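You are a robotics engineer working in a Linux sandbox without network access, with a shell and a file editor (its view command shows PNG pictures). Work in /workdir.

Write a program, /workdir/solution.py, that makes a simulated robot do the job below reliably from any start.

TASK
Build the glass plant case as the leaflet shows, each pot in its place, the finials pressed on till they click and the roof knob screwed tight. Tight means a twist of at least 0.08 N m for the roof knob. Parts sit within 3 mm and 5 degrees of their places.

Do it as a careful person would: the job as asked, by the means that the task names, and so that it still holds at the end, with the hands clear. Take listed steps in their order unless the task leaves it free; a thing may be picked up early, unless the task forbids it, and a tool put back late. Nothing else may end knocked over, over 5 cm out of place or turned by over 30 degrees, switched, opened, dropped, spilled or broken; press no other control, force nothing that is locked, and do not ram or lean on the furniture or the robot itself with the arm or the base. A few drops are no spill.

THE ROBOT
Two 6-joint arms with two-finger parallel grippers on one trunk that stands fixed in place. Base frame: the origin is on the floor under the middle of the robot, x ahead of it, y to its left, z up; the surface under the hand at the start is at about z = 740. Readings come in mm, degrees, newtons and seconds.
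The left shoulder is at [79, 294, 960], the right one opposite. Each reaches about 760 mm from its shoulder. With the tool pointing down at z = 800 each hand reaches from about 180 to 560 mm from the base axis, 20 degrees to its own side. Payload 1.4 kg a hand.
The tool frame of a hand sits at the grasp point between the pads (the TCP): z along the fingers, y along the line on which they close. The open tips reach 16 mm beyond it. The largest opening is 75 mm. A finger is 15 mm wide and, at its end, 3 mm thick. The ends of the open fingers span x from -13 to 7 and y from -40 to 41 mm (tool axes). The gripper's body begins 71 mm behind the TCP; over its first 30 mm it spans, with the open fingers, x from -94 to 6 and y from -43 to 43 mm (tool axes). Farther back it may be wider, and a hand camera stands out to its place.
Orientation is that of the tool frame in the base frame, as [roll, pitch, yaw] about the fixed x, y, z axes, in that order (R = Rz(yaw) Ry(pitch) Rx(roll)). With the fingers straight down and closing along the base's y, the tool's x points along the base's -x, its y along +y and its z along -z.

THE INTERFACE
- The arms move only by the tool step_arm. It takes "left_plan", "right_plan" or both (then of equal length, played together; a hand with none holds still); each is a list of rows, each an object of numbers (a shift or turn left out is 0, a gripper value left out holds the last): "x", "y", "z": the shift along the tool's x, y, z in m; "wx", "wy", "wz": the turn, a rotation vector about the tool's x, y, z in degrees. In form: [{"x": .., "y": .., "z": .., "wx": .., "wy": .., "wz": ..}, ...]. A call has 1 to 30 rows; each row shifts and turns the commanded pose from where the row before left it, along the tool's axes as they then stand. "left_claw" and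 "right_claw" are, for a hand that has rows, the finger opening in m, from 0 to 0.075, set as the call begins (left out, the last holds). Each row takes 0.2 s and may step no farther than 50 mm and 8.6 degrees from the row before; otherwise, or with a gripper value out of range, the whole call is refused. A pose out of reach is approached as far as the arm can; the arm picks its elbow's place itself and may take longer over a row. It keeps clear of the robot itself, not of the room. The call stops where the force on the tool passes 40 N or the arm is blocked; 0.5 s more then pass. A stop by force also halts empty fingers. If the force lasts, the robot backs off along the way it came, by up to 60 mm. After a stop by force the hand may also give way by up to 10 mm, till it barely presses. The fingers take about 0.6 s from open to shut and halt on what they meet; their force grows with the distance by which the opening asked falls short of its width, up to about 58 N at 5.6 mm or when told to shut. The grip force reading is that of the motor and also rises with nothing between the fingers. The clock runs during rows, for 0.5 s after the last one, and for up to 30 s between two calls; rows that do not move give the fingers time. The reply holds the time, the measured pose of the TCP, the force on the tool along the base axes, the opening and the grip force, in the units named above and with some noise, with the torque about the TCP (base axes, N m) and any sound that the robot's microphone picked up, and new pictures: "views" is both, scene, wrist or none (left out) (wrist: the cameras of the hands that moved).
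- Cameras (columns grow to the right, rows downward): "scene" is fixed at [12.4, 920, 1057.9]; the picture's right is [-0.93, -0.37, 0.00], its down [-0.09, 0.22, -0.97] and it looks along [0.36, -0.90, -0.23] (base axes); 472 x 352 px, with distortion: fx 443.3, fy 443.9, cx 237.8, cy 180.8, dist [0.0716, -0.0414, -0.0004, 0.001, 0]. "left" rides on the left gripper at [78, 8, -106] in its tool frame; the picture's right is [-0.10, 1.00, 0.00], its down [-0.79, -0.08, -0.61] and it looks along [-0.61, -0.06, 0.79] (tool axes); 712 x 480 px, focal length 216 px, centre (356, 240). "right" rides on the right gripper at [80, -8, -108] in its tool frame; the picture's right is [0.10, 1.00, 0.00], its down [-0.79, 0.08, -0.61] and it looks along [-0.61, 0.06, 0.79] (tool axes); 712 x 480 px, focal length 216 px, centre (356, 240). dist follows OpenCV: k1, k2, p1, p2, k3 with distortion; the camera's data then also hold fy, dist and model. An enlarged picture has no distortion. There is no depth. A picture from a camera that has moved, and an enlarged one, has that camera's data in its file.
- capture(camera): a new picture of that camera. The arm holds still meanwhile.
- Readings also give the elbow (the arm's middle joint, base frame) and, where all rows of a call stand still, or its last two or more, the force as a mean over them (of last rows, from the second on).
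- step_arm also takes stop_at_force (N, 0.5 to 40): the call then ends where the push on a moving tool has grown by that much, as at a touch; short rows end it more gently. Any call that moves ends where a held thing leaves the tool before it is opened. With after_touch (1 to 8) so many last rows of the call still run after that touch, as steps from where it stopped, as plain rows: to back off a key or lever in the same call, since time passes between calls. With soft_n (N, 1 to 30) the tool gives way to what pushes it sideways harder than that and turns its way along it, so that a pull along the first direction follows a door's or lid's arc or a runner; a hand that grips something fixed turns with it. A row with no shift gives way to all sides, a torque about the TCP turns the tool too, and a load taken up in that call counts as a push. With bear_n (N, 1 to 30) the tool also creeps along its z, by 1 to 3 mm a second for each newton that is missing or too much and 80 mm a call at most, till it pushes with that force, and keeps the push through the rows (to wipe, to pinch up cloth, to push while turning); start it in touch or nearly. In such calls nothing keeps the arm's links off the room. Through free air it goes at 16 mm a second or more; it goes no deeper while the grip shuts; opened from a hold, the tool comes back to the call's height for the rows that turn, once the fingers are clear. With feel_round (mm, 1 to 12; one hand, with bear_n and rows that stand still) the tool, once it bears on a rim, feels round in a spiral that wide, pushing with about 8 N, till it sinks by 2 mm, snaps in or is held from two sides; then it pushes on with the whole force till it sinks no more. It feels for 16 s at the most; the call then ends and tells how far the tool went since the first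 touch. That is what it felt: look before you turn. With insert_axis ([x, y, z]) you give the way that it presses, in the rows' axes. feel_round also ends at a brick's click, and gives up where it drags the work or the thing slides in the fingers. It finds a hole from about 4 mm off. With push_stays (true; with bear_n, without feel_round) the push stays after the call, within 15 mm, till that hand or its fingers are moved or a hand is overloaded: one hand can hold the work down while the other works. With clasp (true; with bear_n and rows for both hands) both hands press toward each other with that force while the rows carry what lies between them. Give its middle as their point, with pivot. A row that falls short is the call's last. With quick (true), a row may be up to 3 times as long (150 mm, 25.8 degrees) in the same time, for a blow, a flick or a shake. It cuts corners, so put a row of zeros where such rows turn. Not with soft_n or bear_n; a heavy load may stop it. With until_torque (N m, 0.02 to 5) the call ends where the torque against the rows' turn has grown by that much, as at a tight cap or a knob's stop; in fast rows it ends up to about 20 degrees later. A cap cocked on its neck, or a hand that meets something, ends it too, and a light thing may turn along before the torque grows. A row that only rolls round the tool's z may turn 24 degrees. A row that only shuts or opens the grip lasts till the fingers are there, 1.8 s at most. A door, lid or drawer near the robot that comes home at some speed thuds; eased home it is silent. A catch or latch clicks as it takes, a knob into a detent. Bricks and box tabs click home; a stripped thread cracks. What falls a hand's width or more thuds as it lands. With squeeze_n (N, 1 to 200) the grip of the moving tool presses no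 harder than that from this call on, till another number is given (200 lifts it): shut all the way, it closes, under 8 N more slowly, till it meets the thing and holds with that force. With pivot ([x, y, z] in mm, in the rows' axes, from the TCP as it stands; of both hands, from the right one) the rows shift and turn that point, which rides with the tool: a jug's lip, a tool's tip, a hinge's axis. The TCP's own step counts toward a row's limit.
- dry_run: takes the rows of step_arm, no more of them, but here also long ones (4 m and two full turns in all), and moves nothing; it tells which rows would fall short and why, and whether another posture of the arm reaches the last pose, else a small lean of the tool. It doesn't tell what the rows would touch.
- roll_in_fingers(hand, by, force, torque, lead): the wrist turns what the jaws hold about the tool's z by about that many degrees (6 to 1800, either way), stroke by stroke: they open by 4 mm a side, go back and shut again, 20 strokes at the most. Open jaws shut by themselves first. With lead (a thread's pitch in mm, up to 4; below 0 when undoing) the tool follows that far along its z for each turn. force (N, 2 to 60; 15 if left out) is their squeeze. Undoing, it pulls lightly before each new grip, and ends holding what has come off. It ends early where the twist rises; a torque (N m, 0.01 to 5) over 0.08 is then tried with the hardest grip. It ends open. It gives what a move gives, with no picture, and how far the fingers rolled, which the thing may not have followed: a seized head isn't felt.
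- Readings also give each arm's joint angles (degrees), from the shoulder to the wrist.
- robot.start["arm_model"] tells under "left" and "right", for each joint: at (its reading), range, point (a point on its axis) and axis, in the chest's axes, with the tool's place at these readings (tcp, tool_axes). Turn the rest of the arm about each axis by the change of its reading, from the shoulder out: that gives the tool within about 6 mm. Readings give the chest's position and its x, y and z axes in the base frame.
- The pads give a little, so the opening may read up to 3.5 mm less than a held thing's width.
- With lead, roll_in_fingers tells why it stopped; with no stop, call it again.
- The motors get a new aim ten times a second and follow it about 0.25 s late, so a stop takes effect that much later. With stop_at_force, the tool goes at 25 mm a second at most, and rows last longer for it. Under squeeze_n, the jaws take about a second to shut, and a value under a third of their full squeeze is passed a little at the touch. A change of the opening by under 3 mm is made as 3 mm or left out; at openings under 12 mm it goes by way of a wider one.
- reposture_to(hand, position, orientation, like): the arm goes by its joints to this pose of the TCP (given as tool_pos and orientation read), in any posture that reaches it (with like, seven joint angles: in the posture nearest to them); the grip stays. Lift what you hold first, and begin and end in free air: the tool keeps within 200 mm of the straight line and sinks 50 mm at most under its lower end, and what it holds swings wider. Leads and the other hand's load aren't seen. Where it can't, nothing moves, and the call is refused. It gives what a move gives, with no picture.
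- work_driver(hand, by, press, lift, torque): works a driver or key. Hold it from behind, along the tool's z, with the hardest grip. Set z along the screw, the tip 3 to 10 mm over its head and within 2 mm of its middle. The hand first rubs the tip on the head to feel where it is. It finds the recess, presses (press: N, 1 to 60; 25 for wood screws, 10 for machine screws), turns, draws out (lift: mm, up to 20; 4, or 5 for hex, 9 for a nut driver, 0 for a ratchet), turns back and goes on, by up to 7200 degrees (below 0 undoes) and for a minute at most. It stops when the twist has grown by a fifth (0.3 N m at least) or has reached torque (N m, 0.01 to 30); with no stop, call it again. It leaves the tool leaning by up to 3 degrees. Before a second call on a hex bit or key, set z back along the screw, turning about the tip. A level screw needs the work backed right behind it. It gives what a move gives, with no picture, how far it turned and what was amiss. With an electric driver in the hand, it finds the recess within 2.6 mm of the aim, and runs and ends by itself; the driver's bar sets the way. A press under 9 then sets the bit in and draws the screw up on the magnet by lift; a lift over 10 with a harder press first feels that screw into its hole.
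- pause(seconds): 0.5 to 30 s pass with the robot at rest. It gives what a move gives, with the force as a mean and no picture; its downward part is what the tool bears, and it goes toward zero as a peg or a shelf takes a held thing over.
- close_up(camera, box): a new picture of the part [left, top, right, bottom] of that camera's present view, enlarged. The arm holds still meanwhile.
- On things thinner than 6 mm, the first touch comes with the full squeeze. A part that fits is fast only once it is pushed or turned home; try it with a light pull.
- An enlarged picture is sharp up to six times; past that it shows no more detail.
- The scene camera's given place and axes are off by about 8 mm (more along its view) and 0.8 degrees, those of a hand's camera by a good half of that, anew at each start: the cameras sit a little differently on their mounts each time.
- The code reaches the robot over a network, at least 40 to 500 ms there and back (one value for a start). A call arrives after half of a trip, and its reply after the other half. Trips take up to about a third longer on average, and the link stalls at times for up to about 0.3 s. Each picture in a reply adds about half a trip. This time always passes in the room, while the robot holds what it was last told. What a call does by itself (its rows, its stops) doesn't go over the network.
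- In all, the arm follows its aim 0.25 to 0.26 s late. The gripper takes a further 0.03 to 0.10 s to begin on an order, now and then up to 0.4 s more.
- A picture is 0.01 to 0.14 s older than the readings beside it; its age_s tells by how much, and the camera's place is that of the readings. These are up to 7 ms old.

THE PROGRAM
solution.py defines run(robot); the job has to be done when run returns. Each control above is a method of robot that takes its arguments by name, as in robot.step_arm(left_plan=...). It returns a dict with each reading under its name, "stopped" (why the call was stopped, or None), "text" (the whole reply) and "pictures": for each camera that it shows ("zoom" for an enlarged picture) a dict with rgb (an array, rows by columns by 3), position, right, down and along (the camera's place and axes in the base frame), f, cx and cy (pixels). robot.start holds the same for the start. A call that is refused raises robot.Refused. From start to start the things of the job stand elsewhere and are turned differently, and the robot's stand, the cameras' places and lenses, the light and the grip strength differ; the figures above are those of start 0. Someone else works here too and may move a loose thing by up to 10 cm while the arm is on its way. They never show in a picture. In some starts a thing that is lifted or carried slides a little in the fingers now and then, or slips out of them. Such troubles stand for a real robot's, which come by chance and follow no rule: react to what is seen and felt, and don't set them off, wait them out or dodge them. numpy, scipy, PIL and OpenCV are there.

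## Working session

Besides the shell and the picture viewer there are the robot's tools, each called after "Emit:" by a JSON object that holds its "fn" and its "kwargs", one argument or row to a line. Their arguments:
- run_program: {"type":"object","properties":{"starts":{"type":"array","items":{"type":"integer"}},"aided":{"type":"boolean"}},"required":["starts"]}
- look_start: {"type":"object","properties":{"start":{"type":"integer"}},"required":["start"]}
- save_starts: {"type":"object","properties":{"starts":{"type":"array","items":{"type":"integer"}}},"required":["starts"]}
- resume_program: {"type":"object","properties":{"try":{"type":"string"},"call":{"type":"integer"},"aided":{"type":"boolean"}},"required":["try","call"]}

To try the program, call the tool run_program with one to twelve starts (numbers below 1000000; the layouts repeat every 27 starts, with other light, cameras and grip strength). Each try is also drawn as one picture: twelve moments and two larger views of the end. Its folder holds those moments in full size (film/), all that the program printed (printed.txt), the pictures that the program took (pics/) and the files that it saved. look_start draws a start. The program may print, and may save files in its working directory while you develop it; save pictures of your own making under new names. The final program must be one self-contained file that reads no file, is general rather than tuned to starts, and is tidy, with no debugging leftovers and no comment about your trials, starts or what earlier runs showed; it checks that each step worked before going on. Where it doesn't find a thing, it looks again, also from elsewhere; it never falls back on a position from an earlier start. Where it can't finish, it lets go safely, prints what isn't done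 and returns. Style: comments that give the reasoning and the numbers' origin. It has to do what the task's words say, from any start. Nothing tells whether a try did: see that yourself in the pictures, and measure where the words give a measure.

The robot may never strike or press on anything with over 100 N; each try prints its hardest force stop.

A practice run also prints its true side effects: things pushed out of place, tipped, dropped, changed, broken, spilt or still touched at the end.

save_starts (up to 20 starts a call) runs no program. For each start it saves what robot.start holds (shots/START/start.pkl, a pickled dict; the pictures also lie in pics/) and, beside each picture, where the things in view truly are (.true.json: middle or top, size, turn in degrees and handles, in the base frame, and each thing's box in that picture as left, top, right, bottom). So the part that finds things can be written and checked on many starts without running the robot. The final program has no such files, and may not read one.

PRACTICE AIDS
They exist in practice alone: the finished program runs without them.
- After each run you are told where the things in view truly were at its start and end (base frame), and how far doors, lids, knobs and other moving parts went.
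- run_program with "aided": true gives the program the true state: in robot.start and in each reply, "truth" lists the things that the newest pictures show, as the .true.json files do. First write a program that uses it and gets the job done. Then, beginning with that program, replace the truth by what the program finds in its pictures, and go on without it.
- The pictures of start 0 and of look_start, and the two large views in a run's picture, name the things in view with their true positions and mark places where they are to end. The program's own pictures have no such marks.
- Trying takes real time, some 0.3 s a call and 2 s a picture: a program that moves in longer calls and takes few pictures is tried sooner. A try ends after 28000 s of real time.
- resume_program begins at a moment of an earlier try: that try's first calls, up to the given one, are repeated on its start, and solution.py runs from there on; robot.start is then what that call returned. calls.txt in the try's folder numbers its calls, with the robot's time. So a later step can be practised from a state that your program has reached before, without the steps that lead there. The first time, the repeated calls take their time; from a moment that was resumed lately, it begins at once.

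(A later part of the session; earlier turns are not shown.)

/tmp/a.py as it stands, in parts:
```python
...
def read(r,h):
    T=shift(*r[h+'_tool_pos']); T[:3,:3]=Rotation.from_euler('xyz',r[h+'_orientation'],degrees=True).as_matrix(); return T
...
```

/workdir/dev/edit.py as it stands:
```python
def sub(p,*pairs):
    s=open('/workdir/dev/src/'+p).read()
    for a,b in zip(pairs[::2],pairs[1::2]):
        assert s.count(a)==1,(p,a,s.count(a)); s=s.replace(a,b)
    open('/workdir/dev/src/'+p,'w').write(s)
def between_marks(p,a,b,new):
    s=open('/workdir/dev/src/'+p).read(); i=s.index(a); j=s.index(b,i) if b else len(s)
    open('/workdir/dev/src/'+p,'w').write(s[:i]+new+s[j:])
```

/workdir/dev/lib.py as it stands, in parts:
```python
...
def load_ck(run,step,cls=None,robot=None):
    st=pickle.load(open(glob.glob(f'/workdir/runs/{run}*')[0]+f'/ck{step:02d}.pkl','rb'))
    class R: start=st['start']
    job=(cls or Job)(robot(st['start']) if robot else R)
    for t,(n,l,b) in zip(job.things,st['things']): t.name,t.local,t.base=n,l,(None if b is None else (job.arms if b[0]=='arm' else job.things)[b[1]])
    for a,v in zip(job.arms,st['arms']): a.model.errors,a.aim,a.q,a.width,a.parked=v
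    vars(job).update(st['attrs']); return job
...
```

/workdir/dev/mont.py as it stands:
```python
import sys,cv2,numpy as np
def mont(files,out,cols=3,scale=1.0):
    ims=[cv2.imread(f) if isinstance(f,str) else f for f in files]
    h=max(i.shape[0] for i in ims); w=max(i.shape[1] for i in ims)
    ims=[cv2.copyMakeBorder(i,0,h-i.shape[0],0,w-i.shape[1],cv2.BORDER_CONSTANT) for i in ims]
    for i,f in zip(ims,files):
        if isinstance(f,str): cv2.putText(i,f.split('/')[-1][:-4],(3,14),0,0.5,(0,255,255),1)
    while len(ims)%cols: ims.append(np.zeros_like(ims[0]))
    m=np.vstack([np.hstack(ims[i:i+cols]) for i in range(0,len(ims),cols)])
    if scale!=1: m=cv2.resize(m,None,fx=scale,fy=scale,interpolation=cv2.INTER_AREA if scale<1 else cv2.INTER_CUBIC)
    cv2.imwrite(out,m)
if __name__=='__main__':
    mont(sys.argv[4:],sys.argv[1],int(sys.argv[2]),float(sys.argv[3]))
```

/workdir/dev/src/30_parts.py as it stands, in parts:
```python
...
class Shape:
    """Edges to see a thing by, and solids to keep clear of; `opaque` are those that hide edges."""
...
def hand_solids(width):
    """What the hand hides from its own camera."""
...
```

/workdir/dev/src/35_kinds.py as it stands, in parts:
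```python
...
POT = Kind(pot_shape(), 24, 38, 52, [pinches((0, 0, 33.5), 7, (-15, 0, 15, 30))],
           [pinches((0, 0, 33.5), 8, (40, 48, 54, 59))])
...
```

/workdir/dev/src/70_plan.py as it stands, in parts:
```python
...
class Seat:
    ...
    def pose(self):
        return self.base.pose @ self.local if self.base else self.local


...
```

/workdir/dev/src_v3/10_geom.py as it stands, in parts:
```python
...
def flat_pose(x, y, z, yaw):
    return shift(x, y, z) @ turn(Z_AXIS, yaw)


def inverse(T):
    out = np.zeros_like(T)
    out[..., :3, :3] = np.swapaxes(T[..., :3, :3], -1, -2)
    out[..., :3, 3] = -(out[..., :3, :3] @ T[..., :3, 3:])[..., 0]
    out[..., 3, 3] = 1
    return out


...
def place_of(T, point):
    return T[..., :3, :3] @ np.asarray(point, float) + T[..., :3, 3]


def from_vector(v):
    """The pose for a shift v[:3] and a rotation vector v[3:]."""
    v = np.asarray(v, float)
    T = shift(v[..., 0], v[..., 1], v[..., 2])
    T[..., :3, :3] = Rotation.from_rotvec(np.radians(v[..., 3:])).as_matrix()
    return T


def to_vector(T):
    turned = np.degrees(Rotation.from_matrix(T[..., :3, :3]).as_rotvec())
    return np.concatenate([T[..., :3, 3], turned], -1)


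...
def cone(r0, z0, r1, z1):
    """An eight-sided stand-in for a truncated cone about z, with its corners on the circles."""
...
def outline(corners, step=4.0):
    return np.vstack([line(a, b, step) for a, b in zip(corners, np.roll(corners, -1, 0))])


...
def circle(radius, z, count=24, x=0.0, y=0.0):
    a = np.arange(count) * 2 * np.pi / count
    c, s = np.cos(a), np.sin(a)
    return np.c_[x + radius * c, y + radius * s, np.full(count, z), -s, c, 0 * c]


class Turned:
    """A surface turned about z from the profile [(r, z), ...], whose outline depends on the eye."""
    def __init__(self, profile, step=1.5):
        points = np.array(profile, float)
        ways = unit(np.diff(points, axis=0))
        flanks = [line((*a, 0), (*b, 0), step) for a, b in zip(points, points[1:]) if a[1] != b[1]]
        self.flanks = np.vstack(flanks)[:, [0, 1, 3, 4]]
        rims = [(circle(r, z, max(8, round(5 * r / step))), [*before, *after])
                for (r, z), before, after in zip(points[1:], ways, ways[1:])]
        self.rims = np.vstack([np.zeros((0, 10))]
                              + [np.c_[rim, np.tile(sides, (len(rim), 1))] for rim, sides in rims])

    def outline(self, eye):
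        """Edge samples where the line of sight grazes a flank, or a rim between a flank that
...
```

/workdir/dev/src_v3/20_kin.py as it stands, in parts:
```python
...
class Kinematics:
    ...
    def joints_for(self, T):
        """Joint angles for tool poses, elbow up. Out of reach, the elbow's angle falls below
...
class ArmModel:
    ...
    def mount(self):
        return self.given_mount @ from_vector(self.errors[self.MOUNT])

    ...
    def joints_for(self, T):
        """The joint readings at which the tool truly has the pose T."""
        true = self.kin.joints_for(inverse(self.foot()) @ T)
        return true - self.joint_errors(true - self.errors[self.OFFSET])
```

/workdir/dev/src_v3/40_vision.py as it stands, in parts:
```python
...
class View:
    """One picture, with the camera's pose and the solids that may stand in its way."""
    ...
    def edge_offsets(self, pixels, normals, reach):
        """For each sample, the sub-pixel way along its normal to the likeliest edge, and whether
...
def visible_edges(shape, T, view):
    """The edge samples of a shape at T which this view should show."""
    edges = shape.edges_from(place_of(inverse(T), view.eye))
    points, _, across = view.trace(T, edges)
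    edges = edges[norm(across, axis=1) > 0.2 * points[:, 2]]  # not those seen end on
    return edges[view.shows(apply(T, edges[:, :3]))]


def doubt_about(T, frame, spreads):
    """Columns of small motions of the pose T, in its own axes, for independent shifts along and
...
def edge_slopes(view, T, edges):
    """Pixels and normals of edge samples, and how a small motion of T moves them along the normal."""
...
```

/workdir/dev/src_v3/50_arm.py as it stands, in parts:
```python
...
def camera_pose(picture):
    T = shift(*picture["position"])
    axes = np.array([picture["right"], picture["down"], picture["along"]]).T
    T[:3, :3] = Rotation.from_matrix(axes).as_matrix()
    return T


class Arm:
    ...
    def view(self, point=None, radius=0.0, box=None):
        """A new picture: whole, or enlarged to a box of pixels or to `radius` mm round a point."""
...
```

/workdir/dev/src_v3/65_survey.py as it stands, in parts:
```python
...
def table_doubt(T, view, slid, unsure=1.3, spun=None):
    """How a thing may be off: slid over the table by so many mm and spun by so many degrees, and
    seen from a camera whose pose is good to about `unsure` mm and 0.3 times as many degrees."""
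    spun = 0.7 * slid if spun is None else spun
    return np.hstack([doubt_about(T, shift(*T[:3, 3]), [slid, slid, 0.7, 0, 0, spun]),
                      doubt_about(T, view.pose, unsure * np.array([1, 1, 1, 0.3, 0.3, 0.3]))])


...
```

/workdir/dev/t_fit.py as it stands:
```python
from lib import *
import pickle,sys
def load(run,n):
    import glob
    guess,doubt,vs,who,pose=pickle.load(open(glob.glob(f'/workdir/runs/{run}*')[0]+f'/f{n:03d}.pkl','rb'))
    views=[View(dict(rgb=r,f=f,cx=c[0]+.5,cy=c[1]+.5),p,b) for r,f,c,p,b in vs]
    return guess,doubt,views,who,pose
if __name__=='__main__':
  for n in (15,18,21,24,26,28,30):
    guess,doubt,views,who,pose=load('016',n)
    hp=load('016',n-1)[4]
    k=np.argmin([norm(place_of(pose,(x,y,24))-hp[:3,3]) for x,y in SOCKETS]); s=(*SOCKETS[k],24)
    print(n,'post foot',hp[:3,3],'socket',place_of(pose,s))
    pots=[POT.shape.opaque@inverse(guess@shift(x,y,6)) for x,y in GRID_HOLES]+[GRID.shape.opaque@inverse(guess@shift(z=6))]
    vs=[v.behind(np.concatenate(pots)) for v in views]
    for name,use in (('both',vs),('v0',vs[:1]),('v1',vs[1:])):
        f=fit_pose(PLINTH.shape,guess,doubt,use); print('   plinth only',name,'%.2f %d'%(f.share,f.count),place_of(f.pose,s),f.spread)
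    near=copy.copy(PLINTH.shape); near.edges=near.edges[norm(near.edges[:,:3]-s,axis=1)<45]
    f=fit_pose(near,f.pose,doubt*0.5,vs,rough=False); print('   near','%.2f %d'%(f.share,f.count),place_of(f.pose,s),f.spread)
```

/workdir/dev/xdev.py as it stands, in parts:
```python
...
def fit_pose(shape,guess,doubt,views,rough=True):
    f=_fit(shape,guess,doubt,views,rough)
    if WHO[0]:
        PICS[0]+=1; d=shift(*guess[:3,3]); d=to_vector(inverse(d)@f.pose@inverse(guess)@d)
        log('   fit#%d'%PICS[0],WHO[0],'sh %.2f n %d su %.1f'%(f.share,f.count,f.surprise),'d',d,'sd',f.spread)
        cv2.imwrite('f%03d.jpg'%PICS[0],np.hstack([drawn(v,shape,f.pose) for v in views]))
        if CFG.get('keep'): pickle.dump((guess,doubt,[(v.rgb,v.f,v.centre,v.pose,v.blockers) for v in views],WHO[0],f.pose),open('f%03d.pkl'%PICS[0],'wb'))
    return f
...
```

View /tmp/m.png

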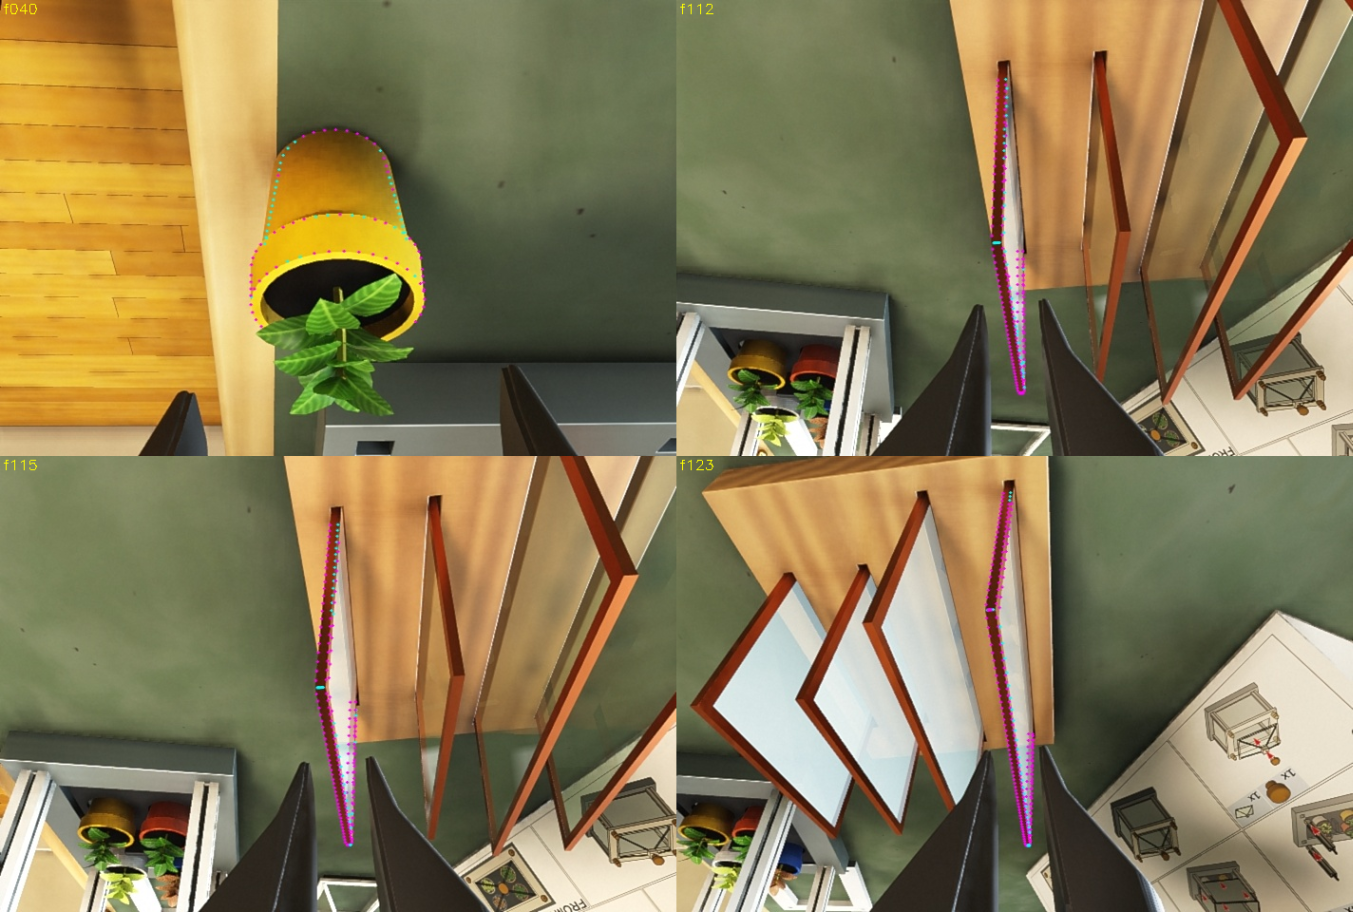

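View /tmp/m2.png

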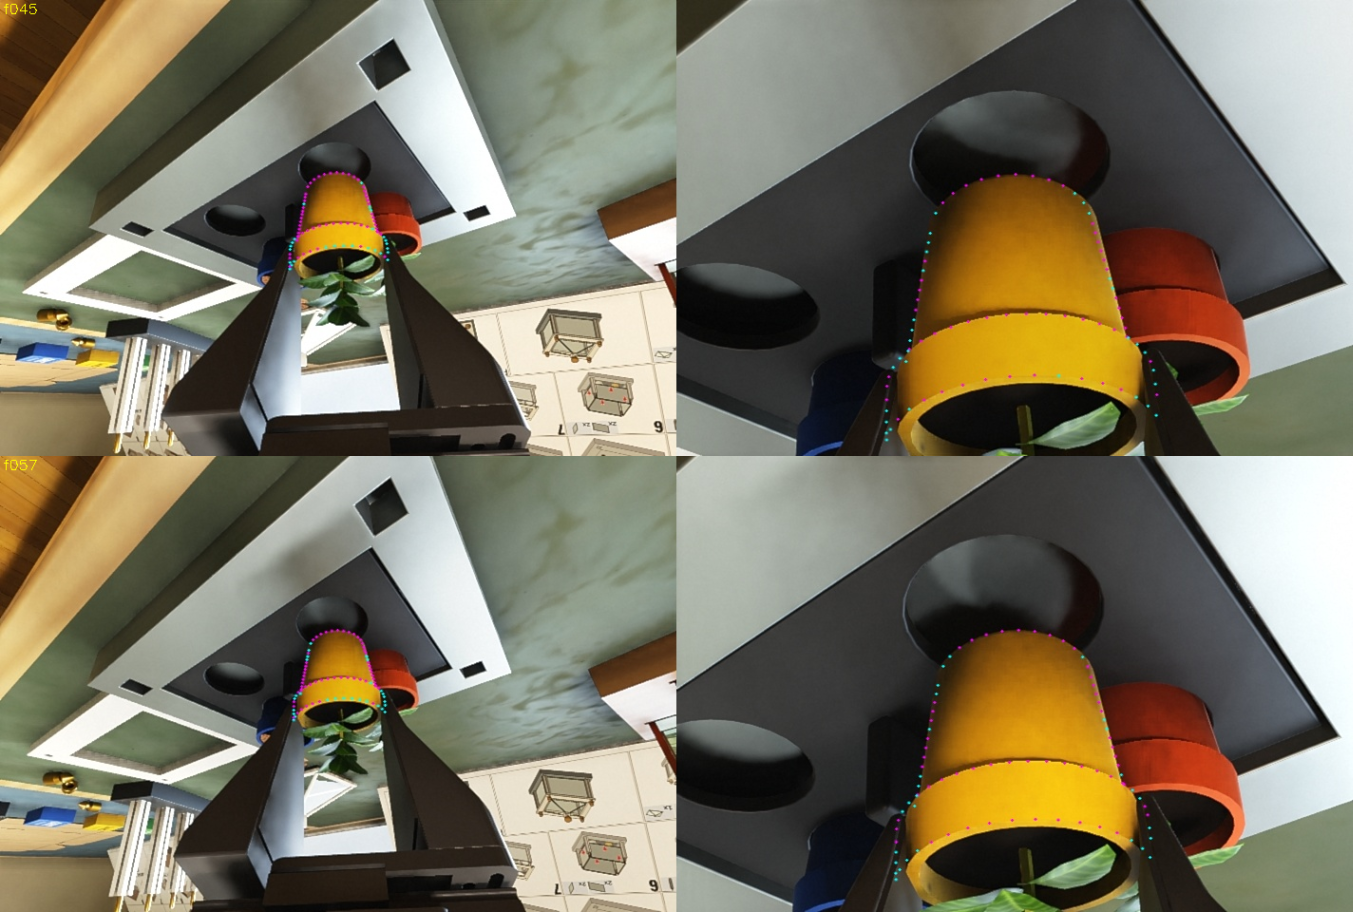

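```bash
cd /workdir/runs/032_start1 && sed -n '190,204p' calls.txt | cut -c1-150; ls pics | sed -n '60,70p' | tr '\n' ' '; cat pics/$(ls pics | grep zoom.json | sed -n 40p); python3 - <<'E'
import json,glob
for f in glob.glob('/workdir/shots/1/pics/*scene.true.json'):
    for t in json.load(open(f))['things'] if isinstance(json.load(open(f)),dict) else json.load(open(f)):
        print({k:v for k,v in t.items() if k!='box'})
E
cat /workdir/dev/lib.py; cat /workdir/dev/t_fit2.py
```

```text
190 349.1 s step_arm
191 349.1 s close_up
192 351.8 s step_arm
193 351.9 s close_up
194 354.3 s step_arm
195 354.4 s close_up
196 356.2 s step_arm
197 357.2 s step_arm
198 358.2 s step_arm
199 359.7 s step_arm
200 361.3 s step_arm
201 364.4 s step_arm
202 364.5 s close_up
203 364.7 s close_up
204 366.3 s step_arm
074_zoom.png 076_zoom.json 076_zoom.png 079_zoom.json 079_zoom.png 082_zoom.json 082_zoom.png 085_zoom.json 085_zoom.png 087_zoom.json 087_zoom.png {"position": [301.5, -58.5, 977.9], "right": [-0.724, 0.6887, 0.0383], "down": [0.5684, 0.564, 0.599], "along": [0.391, 0.4555, -0.7998], "f": 772.9, "cx": 358.5, "cy": 488.9, "age_s": 0.045}{'name': 'case plinth', 'centre': [476.0, 82.0, 752.0], 'size': [196.0, 146.0, 24.0], 'yaw': -86.0, 'tilt': 0, 'foot_top_z': [740.0, 764.0]}
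{'name': 'pot grid', 'centre': [374.0, 292.0, 758.0], 'size': [139.0, 89.0, 36.0], 'yaw': 84.0, 'tilt': 0, 'foot_top_z': [740.0, 776.0]}
{'name': 'orange thumb pot', 'centre': [317.0, 131.0, 773.0], 'size': [38.0, 38.0, 66.0], 'yaw': 7.0, 'tilt': 0, 'foot_top_z': [740.0, 806.0]}
{'name': 'blue thumb pot', 'centre': [462.0, 464.0, 773.0], 'size': [38.0, 38.0, 66.0], 'yaw': 61.0, 'tilt': 0, 'foot_top_z': [740.0, 806.0]}
{'name': 'yellow thumb pot', 'centre': [280.0, 257.0, 773.0], 'size': [38.0, 38.0, 66.0], 'yaw': 53.0, 'tilt': 0, 'foot_top_z': [740.0, 806.0]}
{'name': 'white thumb pot', 'centre': [355.0, 420.0, 773.0], 'size': [38.0, 38.0, 66.0], 'yaw': -143.0, 'tilt': 0, 'foot_top_z': [740.0, 806.0]}
{'name': 'corner post', 'centre': [438.0, -280.0, 819.0], 'size': [16.0, 16.0, 148.0], 'yaw': -113.0, 'tilt': 0, 'foot_top_z': [745.0, 893.0]}
{'name': 'corner post', 'centre': [480.0, -297.0, 819.0], 'size': [16.0, 16.0, 148.0], 'yaw': -113.0, 'tilt': 0, 'foot_top_z': [745.0, 893.0]}
{'name': 'corner post', 'centre': [523.0, -315.0, 819.0], 'size': [16.0, 16.0, 148.0], 'yaw': -113.0, 'tilt': 0, 'foot_top_z': [745.0, 893.0]}
{'name': 'corner post', 'centre': [565.0, -333.0, 819.0], 'size': [16.0, 16.0, 148.0], 'yaw': -113.0, 'tilt': 0, 'foot_top_z': [745.0, 893.0]}
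{'name': 'short pane', 'centre': [491.0, 303.0, 799.0], 'size': [101.0, 3.0, 108.0], 'yaw': -73.0, 'tilt': 2, 'foot_top_z': [745.0, 853.0]}
{'name': 'short pane', 'centre': [526.0, 314.0, 799.0], 'size': [101.0, 3.0, 108.0], 'yaw': -73.0, 'tilt': 2, 'foot_top_z': [745.0, 853.0]}
{'name': 'long pane', 'centre': [560.0, 324.0, 799.0], 'size': [151.0, 3.0, 108.0], 'yaw': -73.0, 'tilt': 2, 'foot_top_z': [745.0, 853.0]}
{'name': 'long pane', 'centre': [594.0, 335.0, 799.0], 'size': [151.0, 3.0, 108.0], 'yaw': -73.0, 'tilt': 2, 'foot_top_z': [745.0, 853.0]}
{'name': 'top frame', 'centre': [372.0, -128.0, 745.0], 'size': [184.0, 134.0, 10.0], 'yaw': -90.0, 'tilt': 0, 'foot_top_z': [740.0, 750.0]}
{'name': 'glazed roof', 'centre': [568.0, -125.0, 775.0], 'size': [144.0, 94.0, 71.0], 'yaw': 88.0, 'tilt': 0, 'foot_top_z': [740.0, 811.0]}
import os,glob
os.environ.setdefault('OMP_NUM_THREADS','1'); os.environ.setdefault('OPENBLAS_NUM_THREADS','1')
import pickle,sys,time
sys.path.insert(0,'/workdir/dev')
for f in sorted(glob.glob('/workdir/dev/src/[0-8]*.py')): exec(compile(open(f).read(),f,'exec'))
from mont import mont
np.set_printoptions(precision=2,suppress=True,linewidth=200)
def load_ck(run,step,cls=None,robot=None):
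    st=pickle.load(open(glob.glob(f'/workdir/runs/{run}*')[0]+f'/ck{step:02d}.pkl','rb'))
    class R: start=st['start']
    job=(cls or Job)(robot(st['start']) if robot else R)
    for t,(n,l,b) in zip(job.things,st['things']): t.name,t.local,t.base=n,l,(None if b is None else (job.arms if b[0]=='arm' else job.things)[b[1]])
    for a,v in zip(job.arms,st['arms']): a.model.errors,a.aim,a.q,a.width,a.parked=v
    vars(job).update(st['attrs']); return job
def plan_picture(job,name='/tmp/plan.png',extra=()):
    img=np.full((700,1300,3),255,np.uint8); px=lambda p:np.int32(np.c_[650-p[:,1],830-p[:,0]])
    cv2.polylines(img,[px(job.mat)],True,(0,160,0))
    for t,T,c in [(t,t.pose,(0,0,0)) for t in job.things if not t.lost]+list(extra):
        p=px(apply(T,t.shape.hull)); cv2.polylines(img,[cv2.convexHull(p)],True,c); cv2.putText(img,t.name[:6],tuple(p.mean(0).astype(int)-(20,0)),0,.4,(200,0,0))
    cv2.imwrite(name,img)
from t_fit import *
def zoom(view,items,point,half,k):
    c=view.pixels(apply(inverse(view.pose),[point]))[0]; x0,y0=(c-half).astype(int); x0=max(x0,0); y0=max(y0,0)
    img=np.ascontiguousarray(cv2.resize(view.rgb[y0:y0+2*half,x0:x0+2*half,::-1],None,fx=k,fy=k,interpolation=cv2.INTER_CUBIC))
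    for shape,T,col in items:
        E=shape.edges_from(place_of(inverse(T),view.eye)); px=view.trace(T,E)[1]
        for u,v in (px-(x0,y0)+.5)*k-.5: cv2.circle(img,(int(round(u)),int(round(v))),1,col,-1)
    return cv2.copyMakeBorder(img,0,2*half*k-img.shape[0],0,2*half*k-img.shape[1],0)
if __name__=='__main__':
    g,d,views,who,hp=load('016',23); pp=load('016',24)[4]
    v=views[0]; print(v.f,v.centre,v.eye,hp)
    it=[(POST.shape,hp,(255,0,255)),(PLINTH.shape,pp,(0,255,255))]
    cv2.imwrite('/tmp/z.png',np.hstack([zoom(v,it,place_of(hp,(0,0,10)),45,7),zoom(v,it,place_of(hp,(0,0,130)),63,5)]))
```

```bash
cd /workdir/dev && cat >> lib.py <<'E'
import json
def view_of(run,call,job,hand,width=50):
    d=glob.glob(f'/workdir/runs/{run}*')[0]+f'/pics/{call:03d}_zoom'; p=json.load(open(d+'.json')); p['rgb']=np.ascontiguousarray(cv2.imread(d+'.png')[:,:,::-1])
    arm=job.arms[hand=='right']; arm.q=arm.kin.joints_for(camera_pose(p)@inverse(arm.model.given_mount))
    return View(p,arm.pose@arm.model.mount(),hand_solids(width)@inverse(arm.pose))
def drawn(view,shape,T,reach=2):
    img=np.ascontiguousarray(view.rgb[:,:,::-1]); E=visible_edges(shape,T,view)
    if len(E):
        px,n,_=edge_slopes(view,T,E); o,f=view.edge_offsets(px,n,reach)
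        for (u,v),ok in zip(px,f&(abs(o)<1.1)): cv2.circle(img,(int(round(u*8)),int(round(v*8))),7,(255,0,255) if ok else (255,255,0),-1,cv2.LINE_AA,3)
    return img
E
cat > t_pot.py <<'E'
from lib import *
items=[]
for step,call,name in((3,157,'orange'),(4,175,'blue'),(5,195,'yellow'),(6,276,'white'),(1,92,'orange')):
    job=load_ck('032',step); pot=[p for p in job.pots if name in p.name][0]; v=view_of('032',call,job,'left',52)
    f=fit_pose(POT.shape,pot.pose,table_doubt(pot.pose,v,4),[v]); items.append([v,f.pose]); print(f.share,f.count,f.pose[:3,3])
def shape(p):
    r0,r1,z1,z2,ri=p; body=[cone(r0,0,r1,z1),cone(19,z1,19,z2)]
    return Shape([circle(19,z2,40),circle(ri,z2,30)],body,Turned([(0,0),(r0,0),(r1,z1),(19,z1),(19,z2)],2),opaque=body+[cone(17,z2+6,14,z2+18)])
best=[]
for r0 in(12.5,13,13.5,14,14.5):
  for r1 in (17,17.5,18):
    for z1,z2 in((29,38),(30,38),(31,40),(32,40),(30,39)):
        s=shape((r0,r1,z1,z2,16.5)); F=[fit_pose(s,T,table_doubt(T,v,1.5,1.5),[v]) for v,T in items[:4]]
        best.append((np.mean([f.share for f in F]),r0,r1,z1,z2,[f.pose[2,3].round(1) for f in F]))
for b in sorted(best)[::-1][:8]: print(*b)
b=sorted(best)[-1]; s=shape((*b[1:5],16.5))
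cv2.imwrite('/tmp/m.png',np.vstack([np.hstack([drawn(v,s,fit_pose(s,T,table_doubt(T,v,1.5,1.5),[v]).pose)[:,100:612] for v,T in row]) for row in (items[:2],items[2:4])]))
E
time python3 t_pot.py
```

```text
Traceback (most recent call last):
  File "/workdir/dev/t_pot.py", line 4, in <module>
    job=load_ck('032',step); pot=[p for p in job.pots if name in p.name][0]; v=view_of('032',call,job,'left',52)
                                                                               ~~~~~~~^^^^^^^^^^^^^^^^^^^^^^^^^^
  File "/workdir/dev/lib.py", line 23, in view_of
    d=glob.glob(f'/workdir/runs/{run}*')[0]+f'/pics/{call:03d}_zoom'; p=json.load(open(d+'.json')); p['rgb']=np.ascontiguousarray(cv2.imread(d+'.png')[:,:,::-1])
                                                                                  ~~~~^^^^^^^^^^^
FileNotFoundError: [Errno 2] No such file or directory: '/workdir/runs/032_start1/pics/157_zoom.json'

real	0m1.042s
user	0m0.684s
sys	0m0.139s
```

View /tmp/m.png

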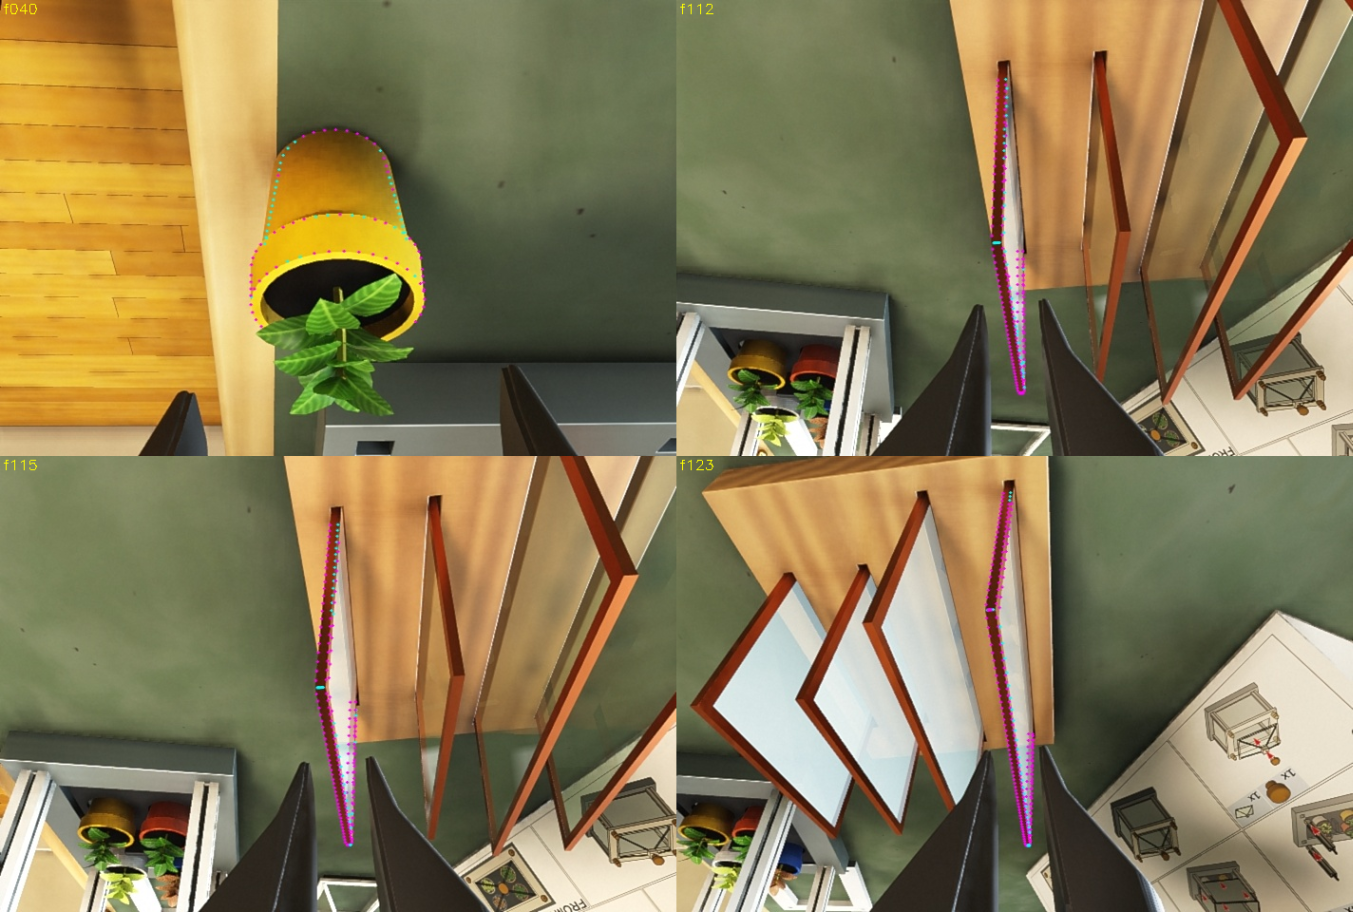

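```bash
cd /workdir/dev && python3 - <<'E'
s=open('lib.py').read()
s=s.replace("""    d=glob.glob(f'/workdir/runs/{run}*')[0]+f'/pics/{call:03d}_zoom'; p=""","""    d=glob.glob(f'/workdir/runs/{run}*')[0]; calls=[int(l.split()[0]) for l in open(d+'/calls.txt') if 'close_up' in l]
    files=sorted(glob.glob(d+'/pics/*_zoom.png'),key=lambda f:int(os.path.basename(f).split('_')[0])); d=files[calls.index(call)-len(calls)][:-4]
    p=""")
open('lib.py','w').write(s)
E
time python3 t_pot.py
```

```text
0.7625 61 [292.75 521.36 742.47]
0.6923076923076923 54 [452.14 470.13 740.84]
0.6145833333333334 59 [274.24 258.56 740.91]
0.7307692307692307 57 [346.25 421.74 741.4 ]
0.6547619047619048 55 [314.29 134.94 740.65]
0.7174124732816565 13.5 17 31 40 [np.float64(740.9), np.float64(739.4), np.float64(739.3), np.float64(739.9)]
0.7120743034055728 13.5 17 30 39 [np.float64(741.8), np.float64(740.3), np.float64(740.5), np.float64(740.8)]
0.6998706476810619 14 17 29 38 [np.float64(742.7), np.float64(741.1), np.float64(740.9), np.float64(741.7)]
0.6895386945815325 13.5 17 29 38 [np.float64(742.7), np.float64(741.2), np.float64(741.2), np.float64(741.8)]
0.6844812216095477 12.5 17 29 38 [np.float64(742.7), np.float64(740.9), np.float64(741.1), np.float64(741.6)]
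0.6820506310750036 13.5 17.5 29 38 [np.float64(742.7), np.float64(741.2), np.float64(741.0), np.float64(741.7)]
0.6788068684058219 13 17 29 38 [np.float64(742.7), np.float64(741.1), np.float64(741.4), np.float64(741.6)]
0.6738465688475912 12.5 17 30 39 [np.float64(741.7), np.float64(740.2), np.float64(740.3), np.float64(740.8)]
real	0m13.866s
user	0m13.292s
sys	0m0.195s
```

View /tmp/m.png

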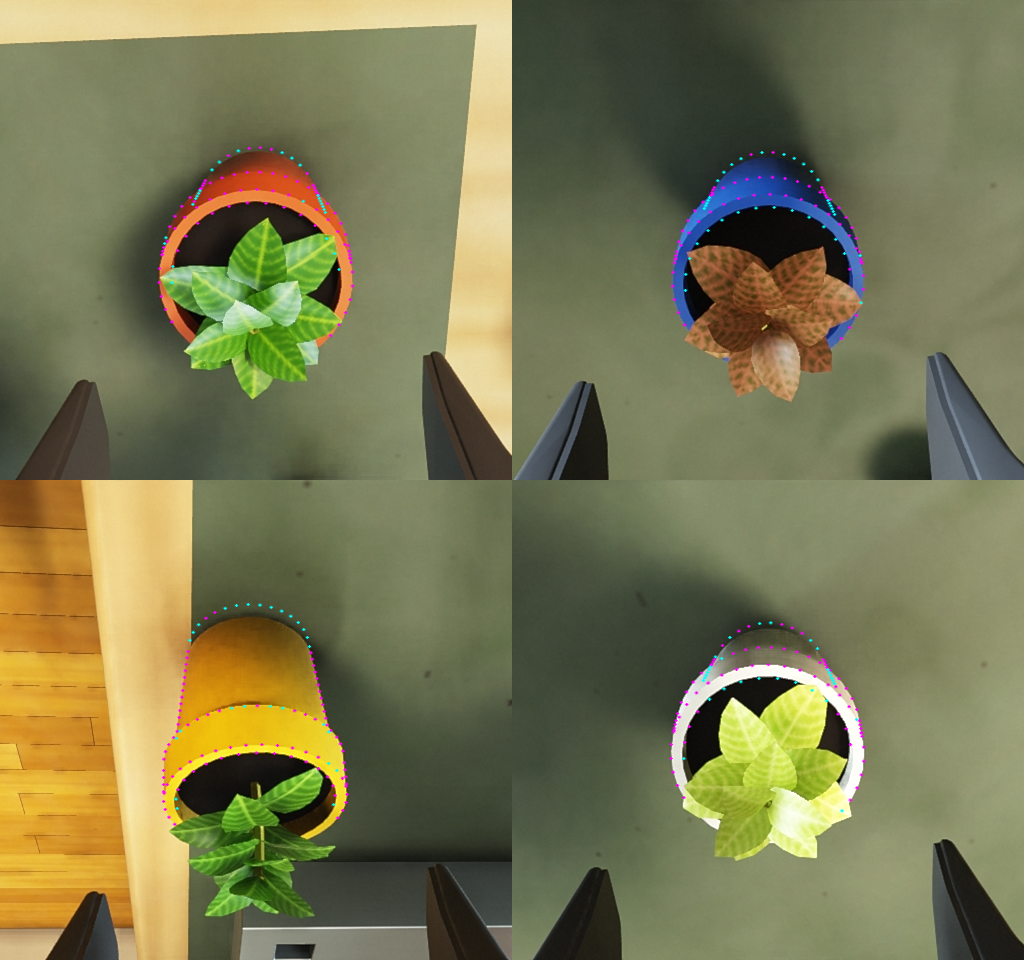

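```bash
cd /workdir/dev && cat > shapefit.py <<'E'
from lib import *
def shapefit(make,p,items,reaches=(12,8,6,4,3,2.5,2)):
    """items: [view,pose,doubt]; make(p)->shape. Joint fit of p and the poses."""
    p=np.array(p,float); U=np.zeros((len(items),6)); roots=[np.linalg.cholesky(d@d.T+1e-6*np.eye(6)) for _,_,d in items]; p0=p.copy()
    for reach in reaches:
      for it in range(2):
        rows=[];rhs=[]; s=make(p); n=len(p); sh=[]
        for k,(v,g,_) in enumerate(items):
            T=g@from_vector(roots[k]@U[k]); E=visible_edges(s,T,v); px,nn,sl=edge_slopes(v,T,E); o,f=v.edge_offsets(px,nn,reach); sh.append((f&(abs(o)<1.1)).mean())
            J=np.zeros((len(E),n+6*len(items))); J[:,n+6*k:n+6*k+6]=sl@roots[k]; eye=place_of(inverse(T),v.eye)
            for i in range(n):
                q=p.copy(); q[i]+=.05; s2=make(q); E2=np.vstack([s2.edges]+([s2.turned.outline(eye)] if s2.turned else []))
                j=(norm(E[:,None,:3]-E2[None,:,:3],axis=2)+3*norm(E[:,None,3:]-E2[None,:,3:],axis=2)).argmin(1); D=E2[j,:3]-E[:,:3]; D-=(D*E[:,3:]).sum(1,keepdims=True)*E[:,3:]
                D[norm(D,axis=1)>.15]=0; J[:,i]=(D*sl[:,:3]).sum(1)/.05
            w=f/np.sqrt(1+(o/(.4*reach))**2); rows.append(J*w[:,None]); rhs.append(o*w)
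        A=np.vstack(rows+[np.diag([.3]*n+[1]*6*len(items))]); b=np.r_[np.concatenate(rhs),.3*(p0-p),-U.ravel()]
        x=np.linalg.lstsq(A,b,rcond=None)[0]; p+=x[:n]; U+=x[n:].reshape(-1,6)
      print(reach,p,np.round(sh,2))
    return p,[g@from_vector(r@u) for (_,g,_),r,u in zip(items,roots,U)]
E
cat > t_pot.py <<'E'
from shapefit import *
items=[]
for step,call,name in((5,195,'yellow'),(3,157,'orange'),(4,175,'blue'),(6,276,'white')):
    job=load_ck('032',step); pot=[p for p in job.pots if name in p.name][0]; v=view_of('032',call,job,'left',52)
    f=fit_pose(POT.shape,pot.pose,table_doubt(pot.pose,v,4),[v]); T=flat_pose(*f.pose[:2,3],740,0); items.append([v,T,table_doubt(T,v,1.5,1.5,spun=.01)])
for call in(203,206):
    job=load_ck('032',5); v=view_of('032',call,job,'left',38); a=job.arms[0]; T=a.pose@inverse(POT.grips[3]); items.insert(1,[v,T,doubt_about(T,a.pose,[1.5,.6,1.5,1,2,.01])])
def shape(p):
    r0,r1,z1,z2,ri=p; body=[cone(r0,0,r1,z1),cone(19,z1,19,z2)]
    return Shape([circle(19,z2,60),circle(ri,z2,60)],body,Turned([(0,0),(r0,0),(r1,z1),(19,z1),(19,z2)],1),opaque=body+[cone(17,z2+6,14,z2+18)])
p,P=shapefit(shape,(13.6,17.3,28,37,16.7),items)
for (v,g,_),T in zip(items,P): print(to_vector(inverse(g)@T))
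I=[drawn(v,shape(p),T)[:,100:612] for (v,_,_),T in zip(items,P)]
cv2.imwrite('/tmp/m.png',np.vstack([np.hstack(I[:2]),np.hstack(I[3:5])]))
E
time python3 t_pot.py
```

```text
12 [13.92 18.17 27.64 37.78 16.89] [0.32 0.47 0.41 0.39 0.59 0.43]
8 [13.59 18.71 27.99 37.86 16.86] [0.73 0.54 0.51 0.79 0.79 0.76]
6 [13.47 18.83 27.97 37.71 16.85] [0.79 0.7  0.7  0.9  0.9  0.88]
4 [13.43 18.89 27.95 37.61 16.84] [0.8  0.76 0.74 0.89 0.9  0.88]
3 [13.47 18.92 27.92 37.56 16.83] [0.8  0.77 0.76 0.89 0.88 0.89]
2.5 [13.5  18.94 27.89 37.51 16.83] [0.81 0.78 0.77 0.88 0.88 0.88]
2 [13.56 18.95 27.81 37.43 16.82] [0.81 0.78 0.76 0.87 0.88 0.88]
[-0.17 -0.72  1.38 -0.25  0.01 -0.01]
[-0.48 -0.38  1.11 -0.61  0.02 -0.35]
[-0.36 -0.46  1.06 -0.73 -0.01 -0.42]
[-0.2   0.17  2.85  0.41  0.4  -0.07]
[-0.26  0.3   1.37  0.17 -0.06  0.03]
[-0.05  0.39  2.23  0.12  0.13 -0.02]
real	0m4.150s
user	0m3.981s
sys	0m0.157s
```

View /tmp/m.png

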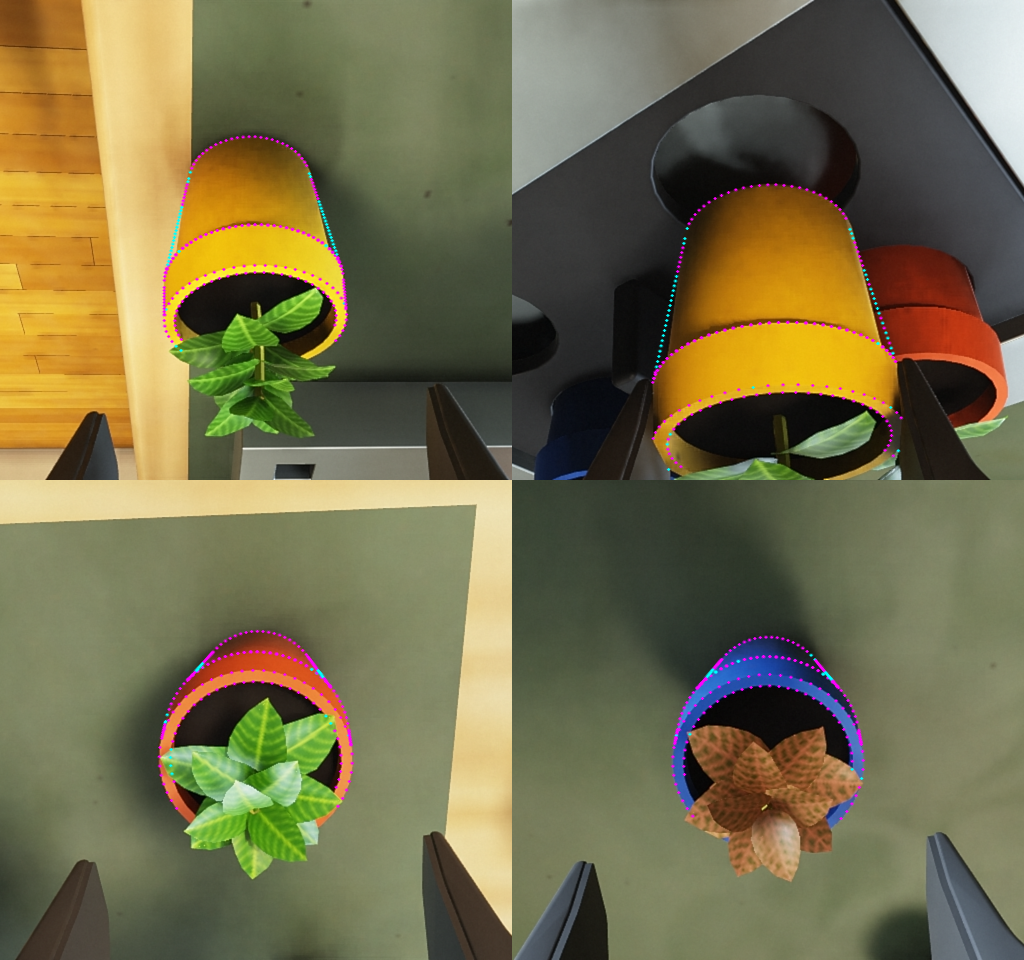

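```bash
cd /workdir/dev && python3 - <<'E'
from edit import *
sub('10_geom.py',"""                for (r, z), before, after in zip(points[1:], ways, ways[1:])]""",
"""                for (r, z), before, after in zip(points[1:], ways, ways[1:])
                if before[0] * after[1] > before[1] * after[0]]  # a hollow corner is never an outline""")
E
python3 t_pot.py | tail -8; cd /workdir/runs; grep -h "knob\|finial" 0[23]*/trace.txt | grep fit# | cut -c1-110 | awk '{print $4,$6,$8}' | sort | awk '{n[$1]++; s[$1]+=$2} END{for(k in n) print k,n[k],s[k]/n[k]}'; ls; ls 02[789]*/ 03[01]*/ | grep -c pkl
```

```text
2.5 [13.99 17.41 27.31 36.9  16.81] [0.95 0.93 0.93 0.82 0.92 0.88]
2 [13.99 17.41 27.3  36.89 16.81] [0.95 0.93 0.92 0.82 0.91 0.88]
[-0.19 -0.69  1.93 -0.26  0.04 -0.01]
[-0.53 -0.31  1.64 -0.54  0.08 -0.31]
[-0.53 -0.33  1.66 -0.58  0.03 -0.33]
[-0.04  0.15  3.6   0.38  0.05 -0.07]
[-0.37  0.5   2.01  0.52  0.11  0.02]
[-0.04  0.58  2.89  0.47  0.1  -0.04]
knob(held) 5 0.87
finial 62 0.817419
knob 10 0.84
finial(held) 56 0.602143
003_start6
004_start4
005_start6
006_start3
007_start3
007_start30
008_start3
009_start3
010_start3
011_start12
011_start3
012_start26
012_start3
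012_start9
013_start0
013_start1
013_start10
013_start11
013_start13
013_start14
013_start2
013_start4
013_start5
013_start6
013_start7
013_start8
014_start0
015_start0
016_start0
017_start0
018_start15
019_start0
020_start0
021_start0
022_start0
023_start0
024_start0
025_start0
026_start0
027_start0
028_start0
029_start0
030_start0
031_start0
032_start1
81
```

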